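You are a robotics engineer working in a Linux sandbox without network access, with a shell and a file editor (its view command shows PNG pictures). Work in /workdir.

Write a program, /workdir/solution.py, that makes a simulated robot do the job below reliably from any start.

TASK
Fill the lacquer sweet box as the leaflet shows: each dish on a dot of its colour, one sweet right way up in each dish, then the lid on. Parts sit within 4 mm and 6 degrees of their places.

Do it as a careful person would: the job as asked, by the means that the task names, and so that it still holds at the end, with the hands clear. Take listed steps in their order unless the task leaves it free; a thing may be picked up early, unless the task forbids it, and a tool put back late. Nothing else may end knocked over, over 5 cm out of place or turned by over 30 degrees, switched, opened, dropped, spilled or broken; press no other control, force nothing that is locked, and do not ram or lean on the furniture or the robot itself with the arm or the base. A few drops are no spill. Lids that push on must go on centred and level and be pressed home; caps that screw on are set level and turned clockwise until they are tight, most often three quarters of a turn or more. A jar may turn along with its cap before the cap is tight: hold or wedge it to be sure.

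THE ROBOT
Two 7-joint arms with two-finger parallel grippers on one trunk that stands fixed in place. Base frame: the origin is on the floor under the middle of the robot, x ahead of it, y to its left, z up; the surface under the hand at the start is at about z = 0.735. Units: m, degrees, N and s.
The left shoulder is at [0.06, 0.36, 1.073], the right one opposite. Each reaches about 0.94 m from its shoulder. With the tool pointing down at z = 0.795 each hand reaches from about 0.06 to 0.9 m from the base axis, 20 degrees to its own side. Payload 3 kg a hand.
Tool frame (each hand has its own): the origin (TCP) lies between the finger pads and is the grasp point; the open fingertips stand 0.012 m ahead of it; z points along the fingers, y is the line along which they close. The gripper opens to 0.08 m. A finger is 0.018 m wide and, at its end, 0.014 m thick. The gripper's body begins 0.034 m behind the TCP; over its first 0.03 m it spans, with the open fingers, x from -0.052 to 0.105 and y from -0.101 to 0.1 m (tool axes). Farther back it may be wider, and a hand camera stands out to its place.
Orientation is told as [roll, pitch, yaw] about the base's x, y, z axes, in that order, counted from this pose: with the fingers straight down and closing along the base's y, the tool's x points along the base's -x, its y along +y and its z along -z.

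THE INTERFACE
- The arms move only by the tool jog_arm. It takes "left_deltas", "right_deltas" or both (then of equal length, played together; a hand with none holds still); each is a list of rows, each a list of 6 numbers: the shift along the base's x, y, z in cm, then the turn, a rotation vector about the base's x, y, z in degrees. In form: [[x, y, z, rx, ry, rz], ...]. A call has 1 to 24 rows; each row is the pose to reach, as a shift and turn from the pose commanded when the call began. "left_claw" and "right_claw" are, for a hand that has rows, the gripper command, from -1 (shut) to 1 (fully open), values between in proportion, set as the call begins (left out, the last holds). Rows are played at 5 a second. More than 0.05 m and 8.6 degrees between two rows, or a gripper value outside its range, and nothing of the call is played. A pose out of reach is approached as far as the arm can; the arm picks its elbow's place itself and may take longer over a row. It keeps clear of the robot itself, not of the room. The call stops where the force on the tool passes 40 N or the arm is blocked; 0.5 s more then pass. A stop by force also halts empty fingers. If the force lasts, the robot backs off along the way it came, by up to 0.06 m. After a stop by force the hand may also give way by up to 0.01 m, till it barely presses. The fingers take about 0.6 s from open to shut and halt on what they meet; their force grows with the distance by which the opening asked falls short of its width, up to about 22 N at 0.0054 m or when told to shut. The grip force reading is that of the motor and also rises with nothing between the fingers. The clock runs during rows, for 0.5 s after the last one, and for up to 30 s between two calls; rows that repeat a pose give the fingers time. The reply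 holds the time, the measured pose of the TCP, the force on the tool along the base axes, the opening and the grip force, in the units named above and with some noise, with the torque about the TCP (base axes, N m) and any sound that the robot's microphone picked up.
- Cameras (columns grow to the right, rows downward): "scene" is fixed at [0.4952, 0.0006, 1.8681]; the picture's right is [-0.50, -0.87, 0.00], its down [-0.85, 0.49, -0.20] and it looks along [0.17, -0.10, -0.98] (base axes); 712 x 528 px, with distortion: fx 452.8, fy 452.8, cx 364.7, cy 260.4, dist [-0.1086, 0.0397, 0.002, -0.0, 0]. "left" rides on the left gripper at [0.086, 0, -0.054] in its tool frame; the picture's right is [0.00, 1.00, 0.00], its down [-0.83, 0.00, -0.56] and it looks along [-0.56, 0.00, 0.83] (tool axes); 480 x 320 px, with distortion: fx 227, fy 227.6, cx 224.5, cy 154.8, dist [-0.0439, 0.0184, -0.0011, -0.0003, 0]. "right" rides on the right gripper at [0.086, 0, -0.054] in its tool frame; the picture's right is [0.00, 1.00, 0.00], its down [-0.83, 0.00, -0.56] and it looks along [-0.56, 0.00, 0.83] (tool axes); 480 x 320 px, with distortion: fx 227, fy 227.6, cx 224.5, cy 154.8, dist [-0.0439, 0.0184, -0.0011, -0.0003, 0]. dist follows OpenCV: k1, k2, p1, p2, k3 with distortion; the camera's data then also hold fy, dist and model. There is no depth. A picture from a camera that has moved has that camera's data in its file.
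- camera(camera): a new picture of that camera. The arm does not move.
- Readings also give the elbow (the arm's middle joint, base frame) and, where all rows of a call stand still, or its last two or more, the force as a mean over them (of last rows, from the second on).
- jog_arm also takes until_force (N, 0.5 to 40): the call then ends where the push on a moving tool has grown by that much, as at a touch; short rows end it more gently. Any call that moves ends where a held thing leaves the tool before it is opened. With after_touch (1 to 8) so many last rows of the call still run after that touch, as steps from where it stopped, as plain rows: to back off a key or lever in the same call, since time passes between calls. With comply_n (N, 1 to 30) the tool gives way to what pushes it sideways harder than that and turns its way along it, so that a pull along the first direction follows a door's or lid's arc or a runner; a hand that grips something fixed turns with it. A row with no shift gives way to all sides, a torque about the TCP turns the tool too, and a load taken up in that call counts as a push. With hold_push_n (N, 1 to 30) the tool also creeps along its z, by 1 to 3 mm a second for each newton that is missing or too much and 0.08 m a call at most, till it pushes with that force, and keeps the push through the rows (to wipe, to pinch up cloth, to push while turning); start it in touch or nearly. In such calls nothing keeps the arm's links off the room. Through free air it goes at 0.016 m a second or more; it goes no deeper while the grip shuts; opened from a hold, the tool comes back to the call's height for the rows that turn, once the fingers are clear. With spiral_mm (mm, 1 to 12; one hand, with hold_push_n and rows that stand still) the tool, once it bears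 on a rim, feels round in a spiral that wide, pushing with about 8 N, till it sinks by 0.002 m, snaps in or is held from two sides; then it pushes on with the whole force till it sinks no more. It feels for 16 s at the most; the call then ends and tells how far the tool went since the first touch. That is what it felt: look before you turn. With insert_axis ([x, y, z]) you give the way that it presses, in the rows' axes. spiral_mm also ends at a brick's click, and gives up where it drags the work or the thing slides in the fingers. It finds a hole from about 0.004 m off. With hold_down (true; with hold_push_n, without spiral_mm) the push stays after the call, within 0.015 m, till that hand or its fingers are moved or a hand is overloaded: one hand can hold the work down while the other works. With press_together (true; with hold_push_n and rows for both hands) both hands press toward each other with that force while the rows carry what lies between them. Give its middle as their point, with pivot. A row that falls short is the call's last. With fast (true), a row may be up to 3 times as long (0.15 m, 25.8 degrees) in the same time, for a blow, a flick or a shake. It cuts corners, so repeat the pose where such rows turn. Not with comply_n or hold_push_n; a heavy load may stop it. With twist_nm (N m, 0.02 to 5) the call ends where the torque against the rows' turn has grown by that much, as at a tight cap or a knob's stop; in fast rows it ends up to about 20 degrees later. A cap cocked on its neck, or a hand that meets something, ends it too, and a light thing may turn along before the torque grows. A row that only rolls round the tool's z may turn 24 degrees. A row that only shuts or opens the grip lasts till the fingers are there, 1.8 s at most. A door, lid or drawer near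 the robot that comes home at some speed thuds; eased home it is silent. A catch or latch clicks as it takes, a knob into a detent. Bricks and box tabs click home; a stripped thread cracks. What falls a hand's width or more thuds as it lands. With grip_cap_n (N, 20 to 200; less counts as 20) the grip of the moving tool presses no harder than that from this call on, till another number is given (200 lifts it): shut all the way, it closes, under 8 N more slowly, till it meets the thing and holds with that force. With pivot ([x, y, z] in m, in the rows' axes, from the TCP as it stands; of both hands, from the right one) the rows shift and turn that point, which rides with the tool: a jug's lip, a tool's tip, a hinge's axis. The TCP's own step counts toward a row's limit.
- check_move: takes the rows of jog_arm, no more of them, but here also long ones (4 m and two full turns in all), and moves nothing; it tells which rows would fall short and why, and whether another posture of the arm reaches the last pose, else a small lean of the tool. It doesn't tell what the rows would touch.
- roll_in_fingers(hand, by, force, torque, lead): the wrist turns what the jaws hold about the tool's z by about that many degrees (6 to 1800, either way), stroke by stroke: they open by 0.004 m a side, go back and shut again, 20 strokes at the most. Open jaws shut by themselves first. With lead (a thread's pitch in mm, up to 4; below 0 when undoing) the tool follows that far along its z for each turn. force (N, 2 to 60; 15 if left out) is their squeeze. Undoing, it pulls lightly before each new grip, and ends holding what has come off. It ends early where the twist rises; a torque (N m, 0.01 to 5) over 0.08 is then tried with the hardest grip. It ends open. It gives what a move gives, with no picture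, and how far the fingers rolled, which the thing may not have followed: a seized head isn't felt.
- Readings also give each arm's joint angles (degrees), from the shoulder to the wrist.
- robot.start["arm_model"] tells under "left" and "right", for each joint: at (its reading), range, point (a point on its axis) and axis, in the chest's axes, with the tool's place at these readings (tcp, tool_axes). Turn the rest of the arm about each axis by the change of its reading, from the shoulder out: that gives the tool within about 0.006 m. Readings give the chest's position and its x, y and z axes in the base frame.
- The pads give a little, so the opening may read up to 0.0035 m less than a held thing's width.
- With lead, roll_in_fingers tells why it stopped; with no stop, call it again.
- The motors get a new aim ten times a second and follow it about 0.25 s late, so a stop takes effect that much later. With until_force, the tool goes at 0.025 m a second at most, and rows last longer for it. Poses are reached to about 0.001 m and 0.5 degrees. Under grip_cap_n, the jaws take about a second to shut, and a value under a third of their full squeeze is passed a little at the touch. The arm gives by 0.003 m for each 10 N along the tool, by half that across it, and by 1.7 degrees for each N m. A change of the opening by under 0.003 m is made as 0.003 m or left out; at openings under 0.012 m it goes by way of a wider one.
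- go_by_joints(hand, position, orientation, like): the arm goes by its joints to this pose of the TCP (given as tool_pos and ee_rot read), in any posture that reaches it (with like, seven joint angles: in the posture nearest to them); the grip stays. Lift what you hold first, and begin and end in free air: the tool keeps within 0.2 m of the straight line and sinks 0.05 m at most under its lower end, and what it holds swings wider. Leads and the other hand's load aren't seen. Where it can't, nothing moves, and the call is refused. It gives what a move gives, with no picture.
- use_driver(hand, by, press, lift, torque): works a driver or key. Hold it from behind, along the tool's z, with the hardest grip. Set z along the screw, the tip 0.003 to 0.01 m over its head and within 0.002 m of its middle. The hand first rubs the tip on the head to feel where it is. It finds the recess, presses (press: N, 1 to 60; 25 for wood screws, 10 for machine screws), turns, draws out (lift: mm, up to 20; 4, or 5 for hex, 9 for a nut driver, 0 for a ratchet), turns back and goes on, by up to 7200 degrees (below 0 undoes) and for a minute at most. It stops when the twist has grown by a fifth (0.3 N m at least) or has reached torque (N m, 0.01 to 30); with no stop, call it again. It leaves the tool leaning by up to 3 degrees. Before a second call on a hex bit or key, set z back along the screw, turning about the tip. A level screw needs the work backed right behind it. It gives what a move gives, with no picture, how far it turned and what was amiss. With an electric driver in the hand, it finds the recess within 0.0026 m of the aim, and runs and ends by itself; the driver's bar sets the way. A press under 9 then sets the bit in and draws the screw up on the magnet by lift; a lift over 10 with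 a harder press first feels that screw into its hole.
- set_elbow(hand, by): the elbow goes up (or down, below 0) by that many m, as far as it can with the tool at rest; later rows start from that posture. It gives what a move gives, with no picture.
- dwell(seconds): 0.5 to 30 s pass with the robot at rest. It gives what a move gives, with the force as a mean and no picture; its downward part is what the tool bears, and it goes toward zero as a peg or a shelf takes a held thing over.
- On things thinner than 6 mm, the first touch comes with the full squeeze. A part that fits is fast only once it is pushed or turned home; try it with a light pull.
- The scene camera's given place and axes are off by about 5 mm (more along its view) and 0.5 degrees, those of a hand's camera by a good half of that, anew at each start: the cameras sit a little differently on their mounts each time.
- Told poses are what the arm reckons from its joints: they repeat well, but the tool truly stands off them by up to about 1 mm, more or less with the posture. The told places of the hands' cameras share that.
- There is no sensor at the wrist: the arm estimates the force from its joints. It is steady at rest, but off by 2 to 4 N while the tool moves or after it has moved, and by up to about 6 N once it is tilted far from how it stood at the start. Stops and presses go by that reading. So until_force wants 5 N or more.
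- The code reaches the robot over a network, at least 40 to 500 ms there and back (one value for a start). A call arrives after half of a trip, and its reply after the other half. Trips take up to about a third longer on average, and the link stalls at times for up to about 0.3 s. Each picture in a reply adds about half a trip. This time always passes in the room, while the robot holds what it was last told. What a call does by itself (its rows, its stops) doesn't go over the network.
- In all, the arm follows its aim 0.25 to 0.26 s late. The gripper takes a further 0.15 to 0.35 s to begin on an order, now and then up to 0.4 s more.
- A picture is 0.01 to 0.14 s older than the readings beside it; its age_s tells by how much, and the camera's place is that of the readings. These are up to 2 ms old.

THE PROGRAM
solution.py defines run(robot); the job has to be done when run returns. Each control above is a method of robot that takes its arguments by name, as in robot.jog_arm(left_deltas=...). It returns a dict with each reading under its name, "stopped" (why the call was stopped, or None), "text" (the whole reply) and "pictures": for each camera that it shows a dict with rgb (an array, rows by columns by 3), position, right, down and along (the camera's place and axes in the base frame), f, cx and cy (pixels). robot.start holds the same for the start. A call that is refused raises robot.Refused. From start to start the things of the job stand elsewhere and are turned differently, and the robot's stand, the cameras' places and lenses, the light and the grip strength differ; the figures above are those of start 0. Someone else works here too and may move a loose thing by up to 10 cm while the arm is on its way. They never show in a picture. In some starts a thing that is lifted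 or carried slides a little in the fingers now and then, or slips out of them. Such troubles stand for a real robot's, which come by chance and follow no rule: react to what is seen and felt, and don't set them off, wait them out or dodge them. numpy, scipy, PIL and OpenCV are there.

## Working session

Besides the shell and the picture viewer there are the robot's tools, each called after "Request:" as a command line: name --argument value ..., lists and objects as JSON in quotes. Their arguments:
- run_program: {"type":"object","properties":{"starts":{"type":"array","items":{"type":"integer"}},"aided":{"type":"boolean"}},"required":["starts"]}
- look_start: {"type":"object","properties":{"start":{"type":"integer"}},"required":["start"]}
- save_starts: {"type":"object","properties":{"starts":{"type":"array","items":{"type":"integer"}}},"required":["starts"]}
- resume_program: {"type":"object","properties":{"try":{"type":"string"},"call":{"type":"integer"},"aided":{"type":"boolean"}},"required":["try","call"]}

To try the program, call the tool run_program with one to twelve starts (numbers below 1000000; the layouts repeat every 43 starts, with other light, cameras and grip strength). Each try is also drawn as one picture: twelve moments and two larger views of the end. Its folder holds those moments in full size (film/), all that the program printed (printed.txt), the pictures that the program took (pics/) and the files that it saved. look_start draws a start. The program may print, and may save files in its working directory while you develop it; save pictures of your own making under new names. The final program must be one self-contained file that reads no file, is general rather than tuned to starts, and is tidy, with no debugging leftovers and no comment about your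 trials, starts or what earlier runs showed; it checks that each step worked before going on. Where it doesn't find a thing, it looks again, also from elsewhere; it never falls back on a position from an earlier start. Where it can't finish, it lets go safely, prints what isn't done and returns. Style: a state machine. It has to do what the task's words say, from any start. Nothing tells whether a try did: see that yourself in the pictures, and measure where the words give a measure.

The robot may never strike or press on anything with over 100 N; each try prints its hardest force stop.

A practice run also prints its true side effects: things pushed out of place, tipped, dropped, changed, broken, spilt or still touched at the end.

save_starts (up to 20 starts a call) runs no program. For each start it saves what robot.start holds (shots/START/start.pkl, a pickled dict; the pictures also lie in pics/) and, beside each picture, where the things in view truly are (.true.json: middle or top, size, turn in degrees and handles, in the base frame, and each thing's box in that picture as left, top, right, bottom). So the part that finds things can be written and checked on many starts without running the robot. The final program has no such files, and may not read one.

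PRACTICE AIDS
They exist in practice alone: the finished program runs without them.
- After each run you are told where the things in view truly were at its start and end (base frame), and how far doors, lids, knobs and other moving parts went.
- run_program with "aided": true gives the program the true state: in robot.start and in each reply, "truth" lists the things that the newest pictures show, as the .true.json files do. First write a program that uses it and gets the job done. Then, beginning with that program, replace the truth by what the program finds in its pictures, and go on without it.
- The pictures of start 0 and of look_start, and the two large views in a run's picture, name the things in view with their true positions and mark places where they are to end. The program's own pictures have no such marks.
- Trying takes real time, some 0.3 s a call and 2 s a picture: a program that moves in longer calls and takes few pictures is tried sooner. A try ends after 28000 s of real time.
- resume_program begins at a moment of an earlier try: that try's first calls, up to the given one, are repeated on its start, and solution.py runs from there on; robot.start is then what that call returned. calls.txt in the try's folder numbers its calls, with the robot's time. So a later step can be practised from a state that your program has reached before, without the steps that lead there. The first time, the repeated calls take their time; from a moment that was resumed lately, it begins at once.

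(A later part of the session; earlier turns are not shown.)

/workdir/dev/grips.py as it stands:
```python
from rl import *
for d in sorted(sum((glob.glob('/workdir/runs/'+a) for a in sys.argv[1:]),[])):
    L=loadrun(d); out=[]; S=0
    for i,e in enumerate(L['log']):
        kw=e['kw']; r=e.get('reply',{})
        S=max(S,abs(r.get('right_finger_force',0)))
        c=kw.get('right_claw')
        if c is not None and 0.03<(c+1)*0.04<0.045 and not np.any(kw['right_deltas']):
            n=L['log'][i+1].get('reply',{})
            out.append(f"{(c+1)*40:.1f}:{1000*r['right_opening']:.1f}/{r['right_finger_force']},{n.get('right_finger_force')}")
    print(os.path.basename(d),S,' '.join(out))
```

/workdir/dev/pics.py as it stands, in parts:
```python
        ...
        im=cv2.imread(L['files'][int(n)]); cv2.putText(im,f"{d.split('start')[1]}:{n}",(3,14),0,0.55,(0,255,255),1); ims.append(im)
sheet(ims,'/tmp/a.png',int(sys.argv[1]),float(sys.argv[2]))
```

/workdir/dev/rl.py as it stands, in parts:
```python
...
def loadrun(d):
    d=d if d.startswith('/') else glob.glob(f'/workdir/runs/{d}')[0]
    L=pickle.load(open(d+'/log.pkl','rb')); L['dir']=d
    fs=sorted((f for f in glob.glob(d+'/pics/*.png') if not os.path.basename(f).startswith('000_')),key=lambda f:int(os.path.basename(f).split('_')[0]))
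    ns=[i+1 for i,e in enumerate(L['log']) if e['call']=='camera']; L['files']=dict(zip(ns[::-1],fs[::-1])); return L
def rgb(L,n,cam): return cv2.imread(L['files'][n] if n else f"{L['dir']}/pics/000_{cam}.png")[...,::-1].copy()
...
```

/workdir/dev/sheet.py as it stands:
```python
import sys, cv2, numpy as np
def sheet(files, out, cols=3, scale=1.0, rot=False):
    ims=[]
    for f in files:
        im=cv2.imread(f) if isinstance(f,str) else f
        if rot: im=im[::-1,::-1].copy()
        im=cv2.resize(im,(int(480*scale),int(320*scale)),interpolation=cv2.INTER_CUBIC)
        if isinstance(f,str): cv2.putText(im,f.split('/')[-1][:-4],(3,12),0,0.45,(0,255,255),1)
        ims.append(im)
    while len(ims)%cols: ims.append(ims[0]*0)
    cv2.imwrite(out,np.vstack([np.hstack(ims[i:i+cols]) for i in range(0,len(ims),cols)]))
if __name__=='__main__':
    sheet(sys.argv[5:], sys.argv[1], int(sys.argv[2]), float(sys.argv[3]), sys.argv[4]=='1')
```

Request:
run_program --starts '[2,3,4,5,6,7,8,9,10,12,17,25]' --aided true

```text
start 2: the program ran to its end; ended at 183 s after 121 calls; force stops 0; side effects: none; picture: runs/016_start2/film.png
truly, at the start (base frame, m): pink fan dish middle [0.756, 0.092, 0.761], turned -90.0 degrees; mooncake middle [0.453, -0.525, 0.754], turned 126.0 degrees; green fan dish middle [0.75, -0.08, 0.761], turned -79.0 degrees; white pastry middle [0.543, -0.26, 0.759], turned 169.0 degrees; pink fan dish middle [0.651, -0.05, 0.761], turned -90.0 degrees; mooncake middle [0.473, -0.688, 0.759], turned -84.0 degrees; green fan dish middle [0.651, 0.092, 0.761], turned -90.0 degrees; white pastry middle [0.522, -0.547, 0.759], turned -90.0 degrees; pink fan dish middle [0.546, 0.092, 0.761], turned -90.0 degrees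; mooncake middle [0.549, -0.323, 0.759], turned 172.0 degrees; green fan dish middle [0.53, -0.053, 0.761], turned 135.0 degrees; white pastry middle [0.599, -0.761, 0.747], turned -171.0 degrees; yellow six-sided dish middle [0.518, -0.175, 0.761], turned -90.0 degrees; dried persimmon middle [0.482, -0.446, 0.757], turned 55.0 degrees; lacquer lid middle [0.692, -0.585, 0.768], turned -90.0 degrees; sweet box board middle [0.64, -0.28, 0.741], turned -90.0 degrees
truly, at the end (base frame, m): pink fan dish middle [0.756, 0.092, 0.761], turned -90.0 degrees; mooncake middle [0.453, -0.525, 0.754], turned 126.0 degrees; green fan dish middle [0.75, -0.08, 0.761], turned -79.0 degrees; white pastry middle [0.543, -0.26, 0.759], turned 169.0 degrees; pink fan dish middle [0.651, -0.05, 0.761], turned -90.0 degrees; mooncake middle [0.473, -0.688, 0.759], turned -84.0 degrees; green fan dish middle [0.651, 0.092, 0.761], turned -90.0 degrees; white pastry middle [0.522, -0.547, 0.759], turned -90.0 degrees; pink fan dish middle [0.546, 0.092, 0.761], turned -90.0 degrees; mooncake middle [0.549, -0.323, 0.759], turned 172.0 degrees; green fan dish middle [0.53, -0.053, 0.761], turned 135.0 degrees; white pastry middle [0.599, -0.761, 0.747], turned -171.0 degrees; yellow six-sided dish middle [0.518, -0.175, 0.761], turned -90.0 degrees; dried persimmon middle [0.482, -0.446, 0.757], turned 55.0 degrees; lacquer lid middle [0.692, -0.585, 0.768], turned -90.0 degrees; nine-dot tile middle [0.398, 0.41, 0.74], turned 0.0 degrees
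calls 121 clock 183.1 cpu 17 3:the box is not where it was; 7:the box is not where it was; 11:the box is not where it was; 15:the box is not where it was; 19:the box is not where it was; 23:the box is not where it was; 27:the box is not where it was; 31:the box is not where it was; 35:the box is not where it was; 39:the box is not where it was; 43:the box is not where it was; 47:the box is not where it was; 51:the box is not where it was; 55:the box is not where it was; 59:the box is not where it was; 63:the box is not where it was; 67:the box is not where it was; 71:the box is not where it was; 75:the box is not where it ['not done: 1 x yellow', 'not done: 3 x pink', 'not done: 3 x green', 'not done: 3 x mooncake', 'not done: 3 x pastry', 'not done: 1 x persimmon', 'not done: 1 x lid']

start 3: the program ran to its end; ended at 1639 s after 846 calls; force stops 0; side effects: none; picture: runs/016_start3/film.png
truly, at the start (base frame, m): pink fan dish middle [0.856, 0.242, 0.761], turned -90.0 degrees; mooncake middle [0.631, -0.34, 0.759], turned -1.0 degrees; green fan dish middle [0.856, 0.1, 0.761], turned -90.0 degrees; white pastry middle [0.649, -0.205, 0.759], turned -51.0 degrees; pink fan dish middle [0.751, 0.1, 0.761], turned -90.0 degrees; mooncake middle [0.637, -0.484, 0.759], turned 176.0 degrees; green fan dish middle [0.751, 0.242, 0.761], turned -90.0 degrees; white pastry middle [0.622, -0.397, 0.759], turned -90.0 degrees; pink fan dish middle [0.646, 0.242, 0.761], turned -90.0 degrees; mooncake middle [0.574, -0.17, 0.759], turned -2.0 degrees; green fan dish middle [0.636, 0.102, 0.761], turned 86.0 degrees; white pastry middle [0.555, -0.6, 0.747], turned 128.0 degrees; yellow six-sided dish middle [0.58, -0.086, 0.761], turned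 174.0 degrees; dried persimmon middle [0.553, -0.311, 0.751], turned -56.0 degrees; lacquer lid middle [0.792, -0.435, 0.768], turned -90.0 degrees; sweet box board middle [0.74, -0.13, 0.741], turned -90.0 degrees
truly, at the end (base frame, m): pink fan dish middle [0.856, 0.242, 0.761], turned -90.0 degrees; mooncake middle [0.631, -0.34, 0.759], turned -1.0 degrees; green fan dish middle [0.856, 0.1, 0.761], turned -90.0 degrees; white pastry middle [0.649, -0.205, 0.759], turned -51.0 degrees; pink fan dish middle [0.707, -0.129, 0.767], turned -91.0 degrees; mooncake middle [0.637, -0.484, 0.759], turned 176.0 degrees; green fan dish middle [0.751, 0.242, 0.761], turned -90.0 degrees; white pastry middle [0.622, -0.397, 0.759], turned -90.0 degrees; pink fan dish middle [0.72, -0.129, 0.795], turned -93.0 degrees; mooncake middle [0.574, -0.17, 0.759], turned -2.0 degrees; green fan dish middle [0.636, 0.102, 0.761], turned 86.0 degrees; white pastry middle [0.555, -0.6, 0.747], turned 128.0 degrees; yellow six-sided dish middle [0.771, -0.13, 0.767], turned 149.0 degrees; dried persimmon middle [0.552, -0.311, 0.75], turned -56.0 degrees; lacquer lid middle [0.792, -0.435, 0.768], turned -90.0 degrees; eight-dot tile middle [0.467, 0.56, 0.74], turned 0.0 degrees
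calls 846 clock 1638.6 cpu 223 96:the dish does not go down; 168:the dish does not go down; 240:the dish does not go down; 279:the dish and the box don't show together; 326:the dish does not go down; 378:the dish does not go down; 430:the dish does not go down; 482:the dish does not go down; 534:the dish does not go down; 586:the dish does not go down; 638:the dish does not go down; 690:the dish does not go down; 742:the dish does not go down; 794:the dish does not go down; 829:the dish and the box don't show together ['not done: 3 x pink', 'not done: 3 x green', 'not done: 3 x mooncake', 'not done: 3 x pastry', 'not done: 1 x persimmon', 'not done: 1 x lid']

start 4: the program ran to its end; ended at 1868 s after 959 calls; force stops 0; side effects: none; picture: runs/016_start4/film.png
truly, at the start (base frame, m): pink fan dish middle [0.856, 0.142, 0.761], turned -90.0 degrees; mooncake middle [0.64, -0.434, 0.759], turned -117.0 degrees; green fan dish middle [0.856, 0.0, 0.761], turned -90.0 degrees; white pastry middle [0.622, -0.205, 0.759], turned -90.0 degrees; pink fan dish middle [0.751, 0.0, 0.761], turned -90.0 degrees; mooncake middle [0.628, -0.611, 0.759], turned -15.0 degrees; green fan dish middle [0.751, 0.142, 0.761], turned -90.0 degrees; white pastry middle [0.623, -0.51, 0.759], turned -45.0 degrees; pink fan dish middle [0.633, 0.142, 0.761], turned -157.0 degrees; mooncake middle [0.579, -0.281, 0.759], turned -145.0 degrees; green fan dish middle [0.646, 0.0, 0.761], turned -90.0 degrees; white pastry middle [0.554, -0.605, 0.753], turned -114.0 degrees; yellow six-sided dish middle [0.618, -0.125, 0.761], turned -90.0 degrees; dried persimmon middle [0.648, -0.362, 0.757], turned 179.0 degrees; lacquer lid middle [0.792, -0.535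, 0.768], turned -90.0 degrees; sweet box board middle [0.74, -0.23, 0.741], turned -90.0 degrees
truly, at the end (base frame, m): pink fan dish middle [0.831, -0.29, 0.767], turned 29.0 degrees; mooncake middle [0.833, -0.293, 0.769], turned -57.0 degrees; green fan dish middle [0.767, -0.289, 0.767], turned -31.0 degrees; white pastry middle [0.764, -0.294, 0.769], turned -90.0 degrees; pink fan dish middle [0.736, -0.233, 0.767], turned -91.0 degrees; mooncake middle [0.732, -0.233, 0.769], turned -15.0 degrees; green fan dish middle [0.865, -0.234, 0.767], turned 89.0 degrees; white pastry middle [0.768, -0.176, 0.769], turned 29.0 degrees; pink fan dish middle [0.833, -0.178, 0.767], turned 149.0 degrees; mooncake middle [0.834, -0.176, 0.769], turned -144.0 degrees; green fan dish middle [0.768, -0.177, 0.767], turned -151.0 degrees; white pastry middle [0.63, -0.621, 0.759], turned -116.0 degrees; yellow six-sided dish middle [0.8, -0.233, 0.767], turned -91.0 degrees; dried persimmon middle [0.648, -0.362, 0.757], turned 179.0 degrees; lacquer lid middle [0.792, -0.535, 0.768], turned -90.0 degrees; four-bamboo tile middle [0.68, 0.46, 0.74], turned -1.0 degrees
calls 959 clock 1868.3 cpu 427 77:the pink part lies otherwise than thought; 211:the dish and the box don't show together; 248:the dish and the box don't show together; 284:the dish and the box don't show together; 325:the dish and the box don't show together; 356:the dish and the box don't show together; 456:the sweet and the box don't show together; 503:the sweet and the box don't show together; 557:the pastry part is not where it was; 576:the pastry part is not where it was; 595:the pastry part is not where it was; 614:the pastry part is not where it was; 633:the pastry part is not where it was; 652:the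 pastry part is no ['not done: 1 x pastry', 'not done: 1 x persimmon', 'not done: 1 x lid']

start 5: the program ran to its end; ended at 1869 s after 931 calls; force stops 0; side effects: none; picture: runs/016_start5/film.png
truly, at the start (base frame, m): pink fan dish middle [0.856, 0.192, 0.761], turned -90.0 degrees; mooncake middle [0.563, -0.39, 0.757], turned 91.0 degrees; green fan dish middle [0.856, 0.05, 0.761], turned -90.0 degrees; white pastry middle [0.622, -0.155, 0.759], turned -90.0 degrees; pink fan dish middle [0.751, 0.05, 0.761], turned -90.0 degrees; mooncake middle [0.584, -0.625, 0.759], turned 60.0 degrees; green fan dish middle [0.751, 0.192, 0.761], turned -90.0 degrees; white pastry middle [0.634, -0.371, 0.759], turned 80.0 degrees; pink fan dish middle [0.648, 0.24, 0.761], turned 79.0 degrees; mooncake middle [0.559, -0.222, 0.755], turned 107.0 degrees; green fan dish middle [0.646, 0.05, 0.761], turned -90.0 degrees; white pastry middle [0.573, -0.518, 0.759], turned 145.0 degrees; yellow six-sided dish middle [0.618, -0.075, 0.761], turned -90.0 degrees; dried persimmon middle [0.622, -0.301, 0.757], turned -90.0 degrees; lacquer lid middle [0.792, -0.485, 0.768], turned -90.0 degrees; sweet box board middle [0.74, -0.18, 0.741], turned -90.0 degrees
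truly, at the end (base frame, m): pink fan dish middle [0.83, -0.124, 0.767], turned 150.0 degrees; mooncake middle [0.832, -0.122, 0.769], turned 122.0 degrees; green fan dish middle [0.766, -0.236, 0.767], turned -30.0 degrees; white pastry middle [0.763, -0.241, 0.769], turned -89.0 degrees; pink fan dish middle [0.733, -0.181, 0.767], turned -90.0 degrees; mooncake middle [0.73, -0.18, 0.769], turned 60.0 degrees; green fan dish middle [0.863, -0.18, 0.767], turned 91.0 degrees; white pastry middle [0.763, -0.123, 0.769], turned 140.0 degrees; pink fan dish middle [0.83, -0.236, 0.767], turned 30.0 degrees; mooncake middle [0.832, -0.239, 0.769], turned -161.0 degrees; green fan dish middle [0.766, -0.124, 0.767], turned -150.0 degrees; white pastry middle [0.573, -0.518, 0.759], turned 145.0 degrees; yellow six-sided dish middle [0.799, -0.18, 0.767], turned -90.0 degrees; dried persimmon middle [0.622, -0.301, 0.757], turned -90.0 degrees; lacquer lid middle [0.792, -0.485, 0.768], turned -90.0 degrees; eight-dot tile middle [0.467, 0.51, 0.74], turned 0.0 degrees
calls 931 clock 1869.1 cpu 441 209:the dish and the box don't show together; 352:the sweet and the box don't show together; 382:the sweet and the box don't show together; 412:the sweet and the box don't show together; 453:the pastry part is not where it was; 472:the pastry part is not where it was; 491:the pastry part is not where it was; 510:the pastry part is not where it was; 529:the pastry part is not where it was; 548:the pastry part is not where it was; 567:the pastry part is not where it was; 586:the pastry part is not where it was; 605:the pastry part is not where it was; 624:the pastry part is not where it was; 643 ['not done: 1 x pastry', 'not done: 1 x persimmon', 'not done: 1 x lid']

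start 6: the program ran to its end; ended at 2202 s after 1120 calls; force stops 0; side effects: sb cake4 broken; sb cake6 broken; picture: runs/016_start6/film.png
truly, at the start (base frame, m): pink fan dish middle [0.806, 0.192, 0.761], turned -90.0 degrees; mooncake middle [0.507, -0.431, 0.754], turned -101.0 degrees; green fan dish middle [0.806, 0.05, 0.761], turned -90.0 degrees; white pastry middle [0.508, -0.221, 0.754], turned -165.0 degrees; pink fan dish middle [0.701, 0.05, 0.761], turned -90.0 degrees; mooncake middle [0.531, -0.521, 0.759], turned -159.0 degrees; green fan dish middle [0.701, 0.192, 0.761], turned -90.0 degrees; white pastry middle [0.572, -0.447, 0.759], turned -90.0 degrees; pink fan dish middle [0.598, 0.262, 0.761], turned -73.0 degrees; mooncake middle [0.505, -0.336, 0.754], turned 94.0 degrees; green fan dish middle [0.596, 0.05, 0.761], turned -90.0 degrees; white pastry middle [0.507, -0.658, 0.747], turned -137.0 degrees; yellow six-sided dish middle [0.568, -0.075, 0.761], turned -90.0 degrees; dried persimmon middle [0.589, -0.173, 0.757], turned 134.0 degrees; lacquer lid middle [0.742, -0.485, 0.768], turned -90.0 degrees; sweet box board middle [0.69, -0.18, 0.741], turned -90.0 degrees
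truly, at the end (base frame, m): pink fan dish middle [0.784, -0.238, 0.767], turned 30.0 degrees; mooncake middle [0.784, -0.242, 0.769], turned -26.0 degrees; green fan dish middle [0.718, -0.238, 0.767], turned -30.0 degrees; white pastry middle [0.506, -0.221, 0.754], turned -166.0 degrees; pink fan dish middle [0.685, -0.182, 0.767], turned -91.0 degrees; mooncake middle [0.784, -0.123, 0.769], turned -144.0 degrees; green fan dish middle [0.815, -0.183, 0.767], turned 90.0 degrees; white pastry middle [0.715, -0.24, 0.769], turned -73.0 degrees; pink fan dish middle [0.782, -0.126, 0.767], turned 150.0 degrees; mooncake middle [0.683, -0.182, 0.769], turned 78.0 degrees; green fan dish middle [0.718, -0.126, 0.767], turned -150.0 degrees; white pastry middle [0.508, -0.659, 0.747], turned -138.0 degrees; yellow six-sided dish middle [0.75, -0.182, 0.767], turned -90.0 degrees; dried persimmon middle [0.589, -0.173, 0.757], turned 134.0 degrees; lacquer lid middle [0.742, -0.485, 0.768], turned -90.0 degrees; nine-dot tile middle [0.31, 0.617, 0.74], turned -90.0 degrees
calls 1120 clock 2202.4 cpu 435 30:the yellow part is not where it was; 133:the dish does not go down; 266:the dish does not go down; 324:the dish does not go down; 393:the dish does not go down; 473:the dish and the box don't show together; 504:the dish and the box don't show together; 535:the dish and the box don't show together; 661:the pastry part is not in the fingers; 703:the pastry part is not in the fingers; 723:the pastry part is not where it was; 743:the pastry part is not where it was; 763:the pastry part is not where it was; 783:the pastry part is not where it was; 803:the pastry part is not where it was; 830:the ['not done: 2 x pastry', 'not done: 1 x persimmon', 'not done: 1 x lid']

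start 7: the program ran to its end; ended at 781 s after 375 calls; force stops 0; side effects: none; picture: runs/016_start7/film.png
truly, at the start (base frame, m): pink fan dish middle [0.756, 0.192, 0.761], turned -90.0 degrees; mooncake middle [0.536, -0.327, 0.759], turned -172.0 degrees; green fan dish middle [0.756, 0.05, 0.761], turned -90.0 degrees; white pastry middle [0.455, -0.304, 0.754], turned -82.0 degrees; pink fan dish middle [0.651, 0.05, 0.761], turned -90.0 degrees; mooncake middle [0.495, -0.616, 0.759], turned 116.0 degrees; green fan dish middle [0.651, 0.192, 0.761], turned -90.0 degrees; white pastry middle [0.522, -0.447, 0.759], turned -90.0 degrees; pink fan dish middle [0.546, 0.192, 0.761], turned -90.0 degrees; mooncake middle [0.462, -0.384, 0.756], turned 121.0 degrees; green fan dish middle [0.546, 0.05, 0.761], turned -90.0 degrees; white pastry middle [0.522, -0.52, 0.759], turned -90.0 degrees; yellow six-sided dish middle [0.518, -0.075, 0.761], turned -90.0 degrees; dried persimmon middle [0.482, -0.148, 0.757], turned -10.0 degrees; lacquer lid middle [0.692, -0.485, 0.768], turned -90.0 degrees; sweet box board middle [0.64, -0.18, 0.741], turned -90.0 degrees
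truly, at the end (base frame, m): pink fan dish middle [0.73, -0.236, 0.767], turned 30.0 degrees; green fan dish middle [0.763, -0.18, 0.767], turned 90.0 degrees; green fan dish middle [0.666, -0.235, 0.767], turned -30.0 degrees; green fan dish middle [0.665, -0.123, 0.767], turned -150.0 degrees; lacquer lid middle [0.699, -0.179, 0.803], turned -90.0 degrees; six-dot tile middle [0.458, 0.51, 0.74], turned -1.0 degrees; five-dot tile middle [0.489, 0.51, 0.74], turned 0.0 degrees; one-bamboo tile middle [0.52, 0.51, 0.74], turned 0.0 degrees; four-dot tile middle [0.55, 0.51, 0.74], turned -1.0 degrees; four-bamboo tile middle [0.58, 0.51, 0.74], turned -1.0 degrees; three-dot tile middle [0.611, 0.51, 0.74], turned 1.0 degrees; nine-bamboo tile middle [0.642, 0.51, 0.74], turned 0.0 degrees; one-dot tile middle [0.672, 0.51, 0.74], turned 1.0 degrees; two-bamboo tile middle [0.59, 0.681, 0.732], turned 7.0 degrees; four-dot tile middle [0.629, 0.662, 0.732], turned 7.0 degrees; six-dot tile middle [0.703, 0.51, 0.74], turned 1.0 degrees
calls 375 clock 780.4 cpu 46 30:the yellow part lies otherwise than thought; 229:the mooncake part is not in the fingers []

start 8: the program ran to its end; ended at 783 s after 379 calls; force stops 0; side effects: none; picture: runs/016_start8/film.png
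truly, at the start (base frame, m): pink fan dish middle [0.823, 0.152, 0.761], turned -88.0 degrees; mooncake middle [0.592, -0.436, 0.759], turned -13.0 degrees; green fan dish middle [0.806, 0.0, 0.761], turned -90.0 degrees; white pastry middle [0.588, -0.209, 0.759], turned -104.0 degrees; pink fan dish middle [0.7, -0.018, 0.761], turned 72.0 degrees; mooncake middle [0.512, -0.693, 0.754], turned -21.0 degrees; green fan dish middle [0.701, 0.142, 0.761], turned -90.0 degrees; white pastry middle [0.527, -0.507, 0.759], turned -81.0 degrees; pink fan dish middle [0.597, 0.157, 0.761], turned -105.0 degrees; mooncake middle [0.525, -0.44, 0.759], turned 157.0 degrees; green fan dish middle [0.596, 0.0, 0.761], turned -90.0 degrees; white pastry middle [0.522, -0.592, 0.759], turned -24.0 degrees; yellow six-sided dish middle [0.568, -0.125, 0.761], turned -90.0 degrees; dried persimmon middle [0.507, -0.039, 0.752], turned -52.0 degrees; lacquer lid middle [0.742, -0.535, 0.768], turned -90.0 degrees; sweet box board middle [0.69, -0.23, 0.741], turned -90.0 degrees
truly, at the end (base frame, m): pink fan dish middle [0.781, -0.174, 0.767], turned 150.0 degrees; green fan dish middle [0.812, -0.231, 0.767], turned 90.0 degrees; green fan dish middle [0.716, -0.286, 0.767], turned -30.0 degrees; green fan dish middle [0.716, -0.174, 0.767], turned -151.0 degrees; lacquer lid middle [0.748, -0.231, 0.803], turned -91.0 degrees; eight-dot tile middle [0.417, 0.46, 0.74], turned 0.0 degrees; nine-dot tile middle [0.448, 0.46, 0.74], turned 0.0 degrees; seven-dot tile middle [0.478, 0.46, 0.74], turned 0.0 degrees; six-dot tile middle [0.508, 0.46, 0.74], turned -1.0 degrees; nine-dot tile middle [0.31, 0.567, 0.74], turned -90.0 degrees; five-dot tile middle [0.539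, 0.46, 0.74], turned 0.0 degrees; one-bamboo tile middle [0.569, 0.46, 0.74], turned 0.0 degrees; east seat drawer middle [0.6, 0.473, 0.595], slid to -0.0 (shut 0.0, open 0.115)
truly, parts that move: east seat drawer slides from 0 (shut) to 115 (open) mm: -0 at the start, -0 to -0 on the way, -0 at the end
calls 379 clock 782.8 cpu 50 257:the sweet and the box don't show together; 343:the persimmon part lies otherwise than thought []

start 9: the program ran to its end; ended at 589 s after 357 calls; force stops 0; side effects: none; picture: runs/016_start9/film.png
truly, at the start (base frame, m): pink fan dish middle [0.806, 0.142, 0.761], turned -90.0 degrees; mooncake middle [0.507, -0.314, 0.754], turned -158.0 degrees; green fan dish middle [0.806, 0.0, 0.761], turned -90.0 degrees; white pastry middle [0.597, -0.217, 0.759], turned 101.0 degrees; pink fan dish middle [0.701, 0.0, 0.761], turned -90.0 degrees; mooncake middle [0.575, -0.688, 0.756], turned 4.0 degrees; green fan dish middle [0.701, 0.142, 0.761], turned -90.0 degrees; white pastry middle [0.572, -0.497, 0.759], turned -90.0 degrees; pink fan dish middle [0.585, 0.157, 0.761], turned -59.0 degrees; mooncake middle [0.566, -0.422, 0.759], turned -30.0 degrees; green fan dish middle [0.596, 0.0, 0.761], turned -90.0 degrees; white pastry middle [0.548, -0.616, 0.759], turned 161.0 degrees; yellow six-sided dish middle [0.568, -0.125, 0.761], turned -90.0 degrees; dried persimmon middle [0.577, -0.312, 0.757], turned 172.0 degrees; lacquer lid middle [0.742, -0.535, 0.768], turned -90.0 degrees; sweet box board middle [0.69, -0.23, 0.741], turned -90.0 degrees
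truly, at the end (base frame, m): pink fan dish middle [0.78, -0.287, 0.767], turned 30.0 degrees; green fan dish middle [0.813, -0.23, 0.767], turned 90.0 degrees; green fan dish middle [0.717, -0.286, 0.767], turned -30.0 degrees; lacquer lid middle [0.748, -0.231, 0.803], turned -90.0 degrees; eight-dot tile middle [0.417, 0.46, 0.74], turned 0.0 degrees; nine-dot tile middle [0.448, 0.46, 0.74], turned 0.0 degrees; seven-dot tile middle [0.478, 0.46, 0.74], turned 0.0 degrees; six-dot tile middle [0.508, 0.46, 0.74], turned -1.0 degrees; nine-dot tile middle [0.31, 0.567, 0.74], turned -90.0 degrees; five-dot tile middle [0.539, 0.46, 0.74], turned 0.0 degrees; one-bamboo tile middle [0.569, 0.46, 0.74], turned 0.0 degrees; four-dot tile middle [0.6, 0.46, 0.74], turned -1.0 degrees; four-bamboo tile middle [0.63, 0.46, 0.74], turned -1.0 degrees; three-dot tile middle [0.661, 0.46, 0.74], turned 1.0 degrees; two-bamboo tile middle [0.64, 0.632, 0.732], turned 7.0 degrees; nine-bamboo tile middle [0.692, 0.46, 0.74], turned 0.0 degrees
calls 357 clock 588.9 cpu 33 30:the yellow part lies otherwise than thought []

start 10: the program ran to its end; ended at 1172 s after 584 calls; force stops 0; side effects: none; picture: runs/016_start10/film.png
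truly, at the start (base frame, m): pink fan dish middle [0.856, 0.242, 0.761], turned -90.0 degrees; mooncake middle [0.553, -0.21, 0.754], turned -135.0 degrees; green fan dish middle [0.856, 0.1, 0.761], turned -90.0 degrees; white pastry middle [0.622, -0.105, 0.759], turned -90.0 degrees; pink fan dish middle [0.751, 0.1, 0.761], turned -90.0 degrees; mooncake middle [0.559, -0.566, 0.755], turned 70.0 degrees; green fan dish middle [0.751, 0.242, 0.761], turned -90.0 degrees; white pastry middle [0.573, -0.354, 0.759], turned -10.0 degrees; pink fan dish middle [0.646, 0.242, 0.761], turned -90.0 degrees; mooncake middle [0.644, -0.182, 0.759], turned 165.0 degrees; green fan dish middle [0.646, 0.1, 0.761], turned -90.0 degrees; white pastry middle [0.556, -0.478, 0.754], turned 141.0 degrees; yellow six-sided dish middle [0.643, -0.019, 0.761], turned -1.0 degrees; dried persimmon middle [0.559, -0.001, 0.752], turned -176.0 degrees; lacquer lid middle [0.792, -0.435, 0.768], turned -90.0 degrees; sweet box board middle [0.74, -0.13, 0.741], turned -90.0 degrees
truly, at the end (base frame, m): pink fan dish middle [0.856, 0.242, 0.761], turned -90.0 degrees; mooncake middle [0.553, -0.21, 0.754], turned -135.0 degrees; green fan dish middle [0.856, 0.1, 0.761], turned -90.0 degrees; white pastry middle [0.622, -0.105, 0.759], turned -90.0 degrees; pink fan dish middle [0.751, 0.1, 0.761], turned -90.0 degrees; mooncake middle [0.559, -0.566, 0.755], turned 70.0 degrees; green fan dish middle [0.751, 0.242, 0.761], turned -90.0 degrees; white pastry middle [0.573, -0.354, 0.759], turned -10.0 degrees; pink fan dish middle [0.646, 0.242, 0.761], turned -90.0 degrees; mooncake middle [0.644, -0.182, 0.759], turned 165.0 degrees; green fan dish middle [0.646, 0.1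, 0.761], turned -90.0 degrees; white pastry middle [0.556, -0.478, 0.754], turned 141.0 degrees; yellow six-sided dish middle [0.713, 0.002, 0.761], turned -4.0 degrees; dried persimmon middle [0.559, -0.001, 0.752], turned -176.0 degrees; lacquer lid middle [0.792, -0.435, 0.768], turned -90.0 degrees; nine-dot tile middle [0.498, 0.56, 0.74], turned 0.0 degrees
calls 584 clock 1171.7 cpu 402 30:the yellow part is not where it was; 49:the yellow part is not where it was; 68:the yellow part is not where it was; 87:the yellow part is not where it was; 106:the yellow part is not where it was; 125:the yellow part is not where it was; 144:the yellow part is not where it was; 163:the yellow part is not where it was; 182:the yellow part is not where it was; 201:the yellow part is not where it was; 220:the yellow part is not where it was; 239:the yellow part is not where it was; 258:the yellow part is not where it was; 277:the yellow part is not where it was; 296:the yellow part is not whe ['not done: 1 x yellow', 'not done: 3 x pink', 'not done: 3 x green', 'not done: 3 x mooncake', 'not done: 3 x pastry', 'not done: 1 x persimmon', 'not done: 1 x lid']

start 12: the program ran to its end; ended at 1030 s after 471 calls; force stops 0; side effects: none; picture: runs/016_start12/film.png
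truly, at the start (base frame, m): pink fan dish middle [0.856, 0.242, 0.761], turned -90.0 degrees; mooncake middle [0.6, -0.299, 0.759], turned -1.0 degrees; green fan dish middle [0.856, 0.1, 0.761], turned -90.0 degrees; white pastry middle [0.559, 0.148, 0.755], turned 112.0 degrees; pink fan dish middle [0.751, 0.1, 0.761], turned -90.0 degrees; mooncake middle [0.58, -0.593, 0.754], turned 35.0 degrees; green fan dish middle [0.751, 0.242, 0.761], turned -90.0 degrees; white pastry middle [0.552, -0.392, 0.753], turned 94.0 degrees; pink fan dish middle [0.629, 0.278, 0.761], turned 157.0 degrees; mooncake middle [0.631, -0.141, 0.759], turned 145.0 degrees; green fan dish middle [0.646, 0.1, 0.761], turned -90.0 degrees; white pastry middle [0.622, -0.47, 0.759], turned -90.0 degrees; yellow six-sided dish middle [0.618, -0.025, 0.761], turned -90.0 degrees; dried persimmon middle [0.553, -0.186, 0.751], turned 178.0 degrees; lacquer lid middle [0.792, -0.435, 0.768], turned -90.0 degrees; sweet box board middle [0.74, -0.13, 0.741], turned -90.0 degrees
truly, at the end (base frame, m): pink fan dish middle [0.823, -0.187, 0.767], turned 30.0 degrees; mooncake middle [0.6, -0.299, 0.759], turned -1.0 degrees; green fan dish middle [0.759, -0.187, 0.767], turned -30.0 degrees; white pastry middle [0.558, 0.148, 0.754], turned 113.0 degrees; pink fan dish middle [0.727, -0.13, 0.767], turned -90.0 degrees; mooncake middle [0.58, -0.594, 0.754], turned 36.0 degrees; green fan dish middle [0.853, -0.13, 0.784], turned 90.0 degrees; white pastry middle [0.551, -0.392, 0.753], turned 94.0 degrees; pink fan dish middle [0.824, -0.073, 0.767], turned 150.0 degrees; mooncake middle [0.631, -0.141, 0.759], turned 145.0 degrees; green fan dish middle [0.758, -0.074, 0.767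], turned -150.0 degrees; white pastry middle [0.622, -0.47, 0.759], turned -90.0 degrees; yellow six-sided dish middle [0.792, -0.13, 0.767], turned -90.0 degrees; dried persimmon middle [0.553, -0.186, 0.751], turned 178.0 degrees; lacquer lid middle [0.792, -0.435, 0.768], turned -90.0 degrees; eight-dot tile middle [0.467, 0.56, 0.74], turned 0.0 degrees
calls 471 clock 1029.8 cpu 139 51:the pink part is not in the fingers; 74:the pink part is not in the fingers; 142:the dish does not go down; 166:the pink part lies otherwise than thought; 327:the green part is not in the fingers; 354:the dish and the box don't show together; 381:the green part is not in the fingers; 404:the green part is not in the fingers; 427:the green part is not in the fingers; 454:the dish and the box don't show together ['not done: 1 x green', 'not done: 3 x mooncake', 'not done: 3 x pastry', 'not done: 1 x persimmon', 'not done: 1 x lid']

start 17: the program ran to its end; ended at 940 s after 521 calls; force stops 0; side effects: none; picture: runs/016_start17/film.png
truly, at the start (base frame, m): pink fan dish middle [0.756, 0.092, 0.761], turned -90.0 degrees; mooncake middle [0.522, -0.474, 0.759], turned -90.0 degrees; green fan dish middle [0.756, -0.05, 0.761], turned -90.0 degrees; white pastry middle [0.461, -0.06, 0.755], turned -97.0 degrees; pink fan dish middle [0.651, -0.05, 0.761], turned -90.0 degrees; mooncake middle [0.544, -0.775, 0.747], turned -4.0 degrees; green fan dish middle [0.651, 0.092, 0.761], turned -90.0 degrees; white pastry middle [0.534, -0.314, 0.759], turned -128.0 degrees; pink fan dish middle [0.546, 0.092, 0.761], turned -90.0 degrees; mooncake middle [0.483, -0.405, 0.759], turned 160.0 degrees; green fan dish middle [0.546, -0.05, 0.761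], turned -90.0 degrees; white pastry middle [0.522, -0.62, 0.759], turned -90.0 degrees; yellow six-sided dish middle [0.5, -0.173, 0.761], turned 159.0 degrees; dried persimmon middle [0.454, -0.479, 0.751], turned -130.0 degrees; lacquer lid middle [0.692, -0.585, 0.768], turned -90.0 degrees; sweet box board middle [0.64, -0.28, 0.741], turned -90.0 degrees
truly, at the end (base frame, m): pink fan dish middle [0.729, -0.336, 0.767], turned 30.0 degrees; green fan dish middle [0.763, -0.28, 0.767], turned 90.0 degrees; green fan dish middle [0.665, -0.224, 0.767], turned -150.0 degrees; green fan dish middle [0.665, -0.335, 0.767], turned -30.0 degrees; lacquer lid middle [0.699, -0.28, 0.803], turned -90.0 degrees; nine-dot tile middle [0.398, 0.41, 0.74], turned 0.0 degrees; seven-dot tile middle [0.428, 0.41, 0.74], turned 0.0 degrees; eight-dot tile middle [0.367, 0.41, 0.74], turned 0.0 degrees; six-dot tile middle [0.458, 0.41, 0.74], turned -1.0 degrees; five-dot tile middle [0.489, 0.41, 0.74], turned 0.0 degrees; nine-dot tile middle [0.26, 0.517, 0.74], turned -90.0 degrees; nine-bamboo tile middle [0.411, 0.737, 0.732], turned -100.0 degrees; sweet box board middle [0.64, -0.28, 0.741], turned -90.0 degrees; east seat drawer middle [0.55, 0.423, 0.595], slid to -0.0 (shut 0.0, open 0.115); lacquer sweet box middle [0.697, -0.28, 0.77], turned -90.0 degrees; six-bamboo tile middle [0.51, 0.84, 0.732], turned 172.0 degrees
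truly, parts that move: east seat drawer slides from 0 (shut) to 115 (open) mm: -0 at the start, -0 to -0 on the way, -0 at the end
calls 521 clock 939.4 cpu 118 30:the yellow part lies otherwise than thought; 274:the pastry part lies otherwise than thought; 284:the sweet and the box don't show together; 314:the sweet and the box don't show together; 344:the sweet and the box don't show together; 374:the sweet and the box don't show together; 404:the sweet and the box don't show together; 434:the sweet and the box don't show together []

start 25: the program ran to its end; ended at 1836 s after 840 calls; force stops 0; side effects: sb cake2 broken; sb cake4 broken; picture: runs/016_start25/film.png
truly, at the start (base frame, m): pink fan dish middle [0.756, 0.142, 0.761], turned -90.0 degrees; mooncake middle [0.5, -0.432, 0.759], turned -56.0 degrees; green fan dish middle [0.756, 0.0, 0.761], turned -90.0 degrees; white pastry middle [0.522, -0.205, 0.759], turned -90.0 degrees; pink fan dish middle [0.651, 0.0, 0.761], turned -90.0 degrees; mooncake middle [0.559, -0.561, 0.759], turned -90.0 degrees; green fan dish middle [0.651, 0.142, 0.761], turned -90.0 degrees; white pastry middle [0.456, -0.528, 0.754], turned 7.0 degrees; pink fan dish middle [0.548, 0.198, 0.761], turned -76.0 degrees; mooncake middle [0.522, -0.278, 0.759], turned -90.0 degrees; green fan dish middle [0.546, 0.0, 0.761], turned -90.0 degrees; white pastry middle [0.474, -0.723, 0.747], turned 89.0 degrees; yellow six-sided dish middle [0.518, -0.125, 0.761], turned -90.0 degrees; dried persimmon middle [0.522, -0.351, 0.757], turned -90.0 degrees; lacquer lid middle [0.709, -0.558, 0.768], turned 88.0 degrees; sweet box board middle [0.64, -0.23, 0.741], turned -90.0 degrees
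truly, at the end (base frame, m): pink fan dish middle [0.73, -0.287, 0.767], turned 30.0 degrees; mooncake middle [0.63, -0.23, 0.769], turned -71.0 degrees; green fan dish middle [0.763, -0.23, 0.767], turned 91.0 degrees; white pastry middle [0.662, -0.291, 0.769], turned -93.0 degrees; pink fan dish middle [0.633, -0.231, 0.767], turned -90.0 degrees; mooncake middle [0.731, -0.29, 0.769], turned -15.0 degrees; green fan dish middle [0.665, -0.175, 0.767], turned -150.0 degrees; white pastry middle [0.53, -0.531, 0.759], turned 4.0 degrees; pink fan dish middle [0.73, -0.175, 0.767], turned 150.0 degrees; mooncake middle [0.731, -0.172, 0.769], turned -90.0 degrees; green fan dish middle [0.666, -0.287, 0.767], turned -30.0 degrees; white pastry middle [0.764, -0.231, 0.769], turned 58.0 degrees; yellow six-sided dish middle [0.698, -0.231, 0.767], turned -90.0 degrees; dried persimmon middle [0.522, -0.351, 0.757], turned -90.0 degrees; lacquer lid middle [0.709, -0.558, 0.768], turned 88.0 degrees; six-dot tile middle [0.458, 0.46, 0.74], turned -1.0 degrees
calls 840 clock 1836.1 cpu 472 232:the pastry part is not in the fingers; 251:the pastry part is not where it was; 270:the pastry part is not where it was; 289:the pastry part is not where it was; 306:the pastry part is not where it was; 324:the pastry part is not where it was; 343:the pastry part is not where it was; 362:the pastry part is not where it was; 381:the pastry part is not where it was; 400:the pastry part is not where it was; 419:the pastry part is not where it was; 438:the pastry part is not where it was; 457:the pastry part is not where it was; 476:the pastry part is not where it was; 495:the pastry part is n ['not done: 1 x pastry', 'not done: 1 x persimmon', 'not done: 1 x lid']
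```

```bash
cd /workdir/runs; head -12 016_start2/out.txt | cut -c1-220; echo; head -14 016_start3/out.txt | cut -c1-220; grep -n "box" 016_start3/out.txt | sed -n 1,8p | cut -c1-220; cd ../dev; python grips.py '016_start6' '016_start25' '016_start[4589]' 016_start17 016_start7
```

```text
== locate_box (call 0)
1 t=2.9 l [0.4, 0.4906, 0.9827] [-0.1, 0.0, 0.0] F[2.4, 0.7, -1.5] o=0.08 g=0.1
   box box [0.7003, -0.2776, 0.793] yaw -0.4 tilt 0.0 m 0.72 sh 0.98 mount [86.3, -0.7, -54.7]
== calibrate (call 1)
2 t=5.3 r [0.7002, -0.2773, 0.9292] [0.0, 15.0, 0.0] F[1.1, -0.2, -2.0] o=0.08 g=0.0
3 camera right
   track_box False box [0.7003, -0.2776, 0.793] yaw -0.4 tilt 0.0 m 0.72 sh 0.98 | true [0.698, -0.28, 0.77] yaw -90.0 tilt 0 err [2.3, 2.4, 0.0]
setback: the box is not where it was
   box box [0.7003, -0.2776, 0.793] yaw -0.4 tilt 0.0 m 0.72 sh 0.98 | true [0.698, -0.28, 0.77] yaw -90.0 tilt 0 err [2.3, 2.4, 0.0] mount [86.3, -0.7, -54.7]
== locate_box (call 3)
4 t=8.3 r [0.5501, -0.2003, 1.0508] [0.2, 10.0, -0.1] F[0.5, 0.9, -1.9] o=0.08 g=0.1
5 camera right

== locate_box (call 0)
1 t=2.9 l [0.399, 0.4899, 0.9837] [-0.1, -0.1, 0.0] F[0.3, -0.5, -0.5] o=0.08 g=0.0
   box box [0.7897, -0.1318, 0.793] yaw -0.0 tilt 0.0 m 0.61 sh 0.84 mount [87.5, -0.8, -55.0]
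== calibrate (call 1)
2 t=5.7 r [0.766, -0.1391, 0.9303] [0.0, 15.1, 0.1] F[-0.5, 1.6, -0.8] o=0.08 g=0.0
3 camera right
   track_box True box [0.7932, -0.1292, 0.793] yaw 0.2 tilt 0.0 m 0.49 sh 0.92 | true [0.798, -0.13, 0.77] yaw -90.0 tilt 0 err [-4.8, 0.8, 0.0]
4 t=9.3 r [0.7934, -0.1295, 0.8698] [-0.1, 0.1, -70.1] F[-1.7, -1.7, -0.4] o=0.08 g=0.0
5 camera right
6 t=12.7 r [0.797, -0.1307, 0.8799] [0.2, -0.2, -0.1] F[-0.3, 0.3, -1.2] o=0.08 g=0.0
7 camera right
8 t=16.3 r [0.798, -0.1298, 0.8507] [0.0, 0.2, 85.1] F[-0.9, -0.3, -0.7] o=0.08 g=0.0
9 camera right
10 t=19.8 r [0.7975, -0.13, 0.8797] [-0.2, 0.1, 159.8] F[-1.0, 0.9, -2.7] o=0.08 g=0.0
1:== locate_box (call 0)
3:   box box [0.7897, -0.1318, 0.793] yaw -0.0 tilt 0.0 m 0.61 sh 0.84 mount [87.5, -0.8, -55.0]
7:   track_box True box [0.7932, -0.1292, 0.793] yaw 0.2 tilt 0.0 m 0.49 sh 0.92 | true [0.798, -0.13, 0.77] yaw -90.0 tilt 0 err [-4.8, 0.8, 0.0]
16:   box box [0.7977, -0.1303, 0.793] yaw -0.2 tilt 0.0 m 0.88 sh 0.83 | true [0.798, -0.13, 0.77] yaw -90.0 tilt 0 err [-0.3, -0.3, 0.0] mount [84.7, -0.7, -58.8]
33:   track_box True box [0.7977, -0.131, 0.793] yaw -0.1 tilt 0.0 m 0.89 sh 0.96
67:   track_box True box [0.7977, -0.1301, 0.793] yaw -0.3 tilt 0.0 m 0.87 sh 0.55 | true [0.798, -0.13, 0.77] yaw -90.0 tilt 0 err [-0.3, -0.1, 0.0]
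77:   track_box True box [0.7977, -0.1307, 0.793] yaw -0.2 tilt 0.0 m 0.89 sh 0.88 | true [0.798, -0.13, 0.77] yaw -90.0 tilt 0 err [-0.3, -0.7, 0.0]
96:   track_box True box [0.7972, -0.1302, 0.793] yaw -0.2 tilt 0.0 m 0.89 sh 0.30
016_start17 41.3 40.2:41.3/4.3,5.2 40.2:41.0/4.3,4.1 40.2:41.0/4.8,4.8 36.0:37.0/4.1,4.0 36.0:37.0/4.0,4.1 36.0:37.0/4.0,3.8 36.0:37.0/3.9,3.7 36.0:37.0/4.5,4.0 36.0:37.0/4.4,4.4 36.0:37.0/3.4,3.8 36.0:37.0/4.1,4.2 36.0:37.0/4.3,3.9 36.0:36.7/4.5,4.1 40.2:40.5/5.7,5.2 40.2:40.8/4.6,4.5
016_start25 22.9 40.2:39.0/22.6,22.8 40.2:40.0/1.5,0.0 44.2:44.2/0.0,5.9 39.4:40.8/5.9,6.2 40.2:41.1/3.9,3.2 36.0:31.5/13.4,0.0 36.0:35.9/0.0,0.0 40.0:40.3/0.0,2.2 35.2:34.1/2.2,2.6 36.0:34.8/7.5,7.0 36.0:34.8/4.9,5.4 36.0:35.6/0.5,0.1 40.0:40.0/0.1,0.0 35.2:35.6/0.0,0.1 40.0:39.8/0.1,0.4 34.4:34.6/0.4,0.0
016_start4 5.1 40.2:41.1/4.6,5.1 40.2:40.9/4.3,3.6 40.2:41.1/4.6,4.6 36.0:37.0/4.2,3.6 36.0:37.2/4.5,4.2 36.0:37.0/3.6,4.0 36.0:37.0/3.9,4.1 36.0:37.2/3.9,4.7
016_start5 4.8 40.2:41.2/4.6,4.3 40.2:41.4/4.4,3.7 40.2:41.4/3.6,3.3 40.2:41.4/4.1,4.0 40.2:41.2/2.8,2.7 36.0:37.2/3.5,3.4 36.0:37.2/3.7,4.3 36.0:37.2/3.8,3.8 36.0:37.2/3.6,3.7 36.0:37.2/3.4,4.2
016_start6 17.5 40.2:41.1/2.7,2.3 40.2:41.5/2.6,2.2 40.2:41.1/4.1,4.1 40.2:40.8/1.8,0.1 44.2:43.9/0.1,3.9 39.4:40.8/3.9,3.6 40.2:41.1/3.4,3.8 36.0:34.0/15.4,0.0 36.0:36.4/0.6,0.1 40.0:39.4/0.1,2.1 35.2:35.0/2.1,2.2 36.0:32.0/10.8,0.0 36.0:36.0/0.4,0.0 40.0:40.1/0.0,0.2 35.2:35.4/0.2,0.1 40.0:40.5/0.1,0.0 34.4:34.7/0.0,0.1 36.0:35.7/1.8,0.2 40.0:39.4/0.2,17.5 35.2:33.7/17.5,0.0
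016_start7 30.8 40.2:39.2/26.1,25.8 40.2:40.8/2.4,2.4 40.2:40.8/3.4,0.1 40.2:40.9/3.1,2.7 40.2:41.3/3.8,3.6 36.0:36.6/4.9,4.4 36.0:37.0/4.3,3.9 36.0:37.2/3.7,4.0 36.0:35.7/5.5,5.1 40.2:41.3/4.1,4.4
016_start8 32.5 40.2:41.4/4.4,4.0 40.2:41.4/4.1,4.7 40.2:43.3/10.4,10.6 40.2:40.9/2.3,2.7 36.0:37.2/3.5,4.0 36.0:37.2/3.5,3.8 36.0:37.4/4.6,4.6 36.0:37.2/4.1,3.5 40.2:41.2/4.0,4.0 40.2:41.4/4.0,4.1
016_start9 39.7 40.2:41.0/4.4,4.7 40.2:41.0/5.0,5.0 40.2:41.0/3.8,3.9 40.2:41.0/4.5,4.6 40.2:41.0/4.0,3.8 36.0:37.0/4.2,3.5 36.0:36.7/4.5,4.8 36.0:37.0/4.2,3.8 40.2:41.0/4.5,4.7
```

```bash
cd /workdir/dev; python - <<'E'
from rl import *
from sheet import sheet
ims=[]
for d,n,cam in (('016_start2',0,'right'),('016_start2',0,'left'),('016_start2',3,'right'),('016_start3',0,'right'),('016_start3',3,'right'),('016_start10',30,'right')):
    L=loadrun(d); im=rgb(L,n,cam)[...,::-1].copy(); cv2.putText(im,f'{d[9:]}:{n}',(3,14),0,0.55,(0,255,255),1); ims.append(im)
sheet(ims,'/tmp/a.png',3,1.0)
E
```

```text
(no output)
```

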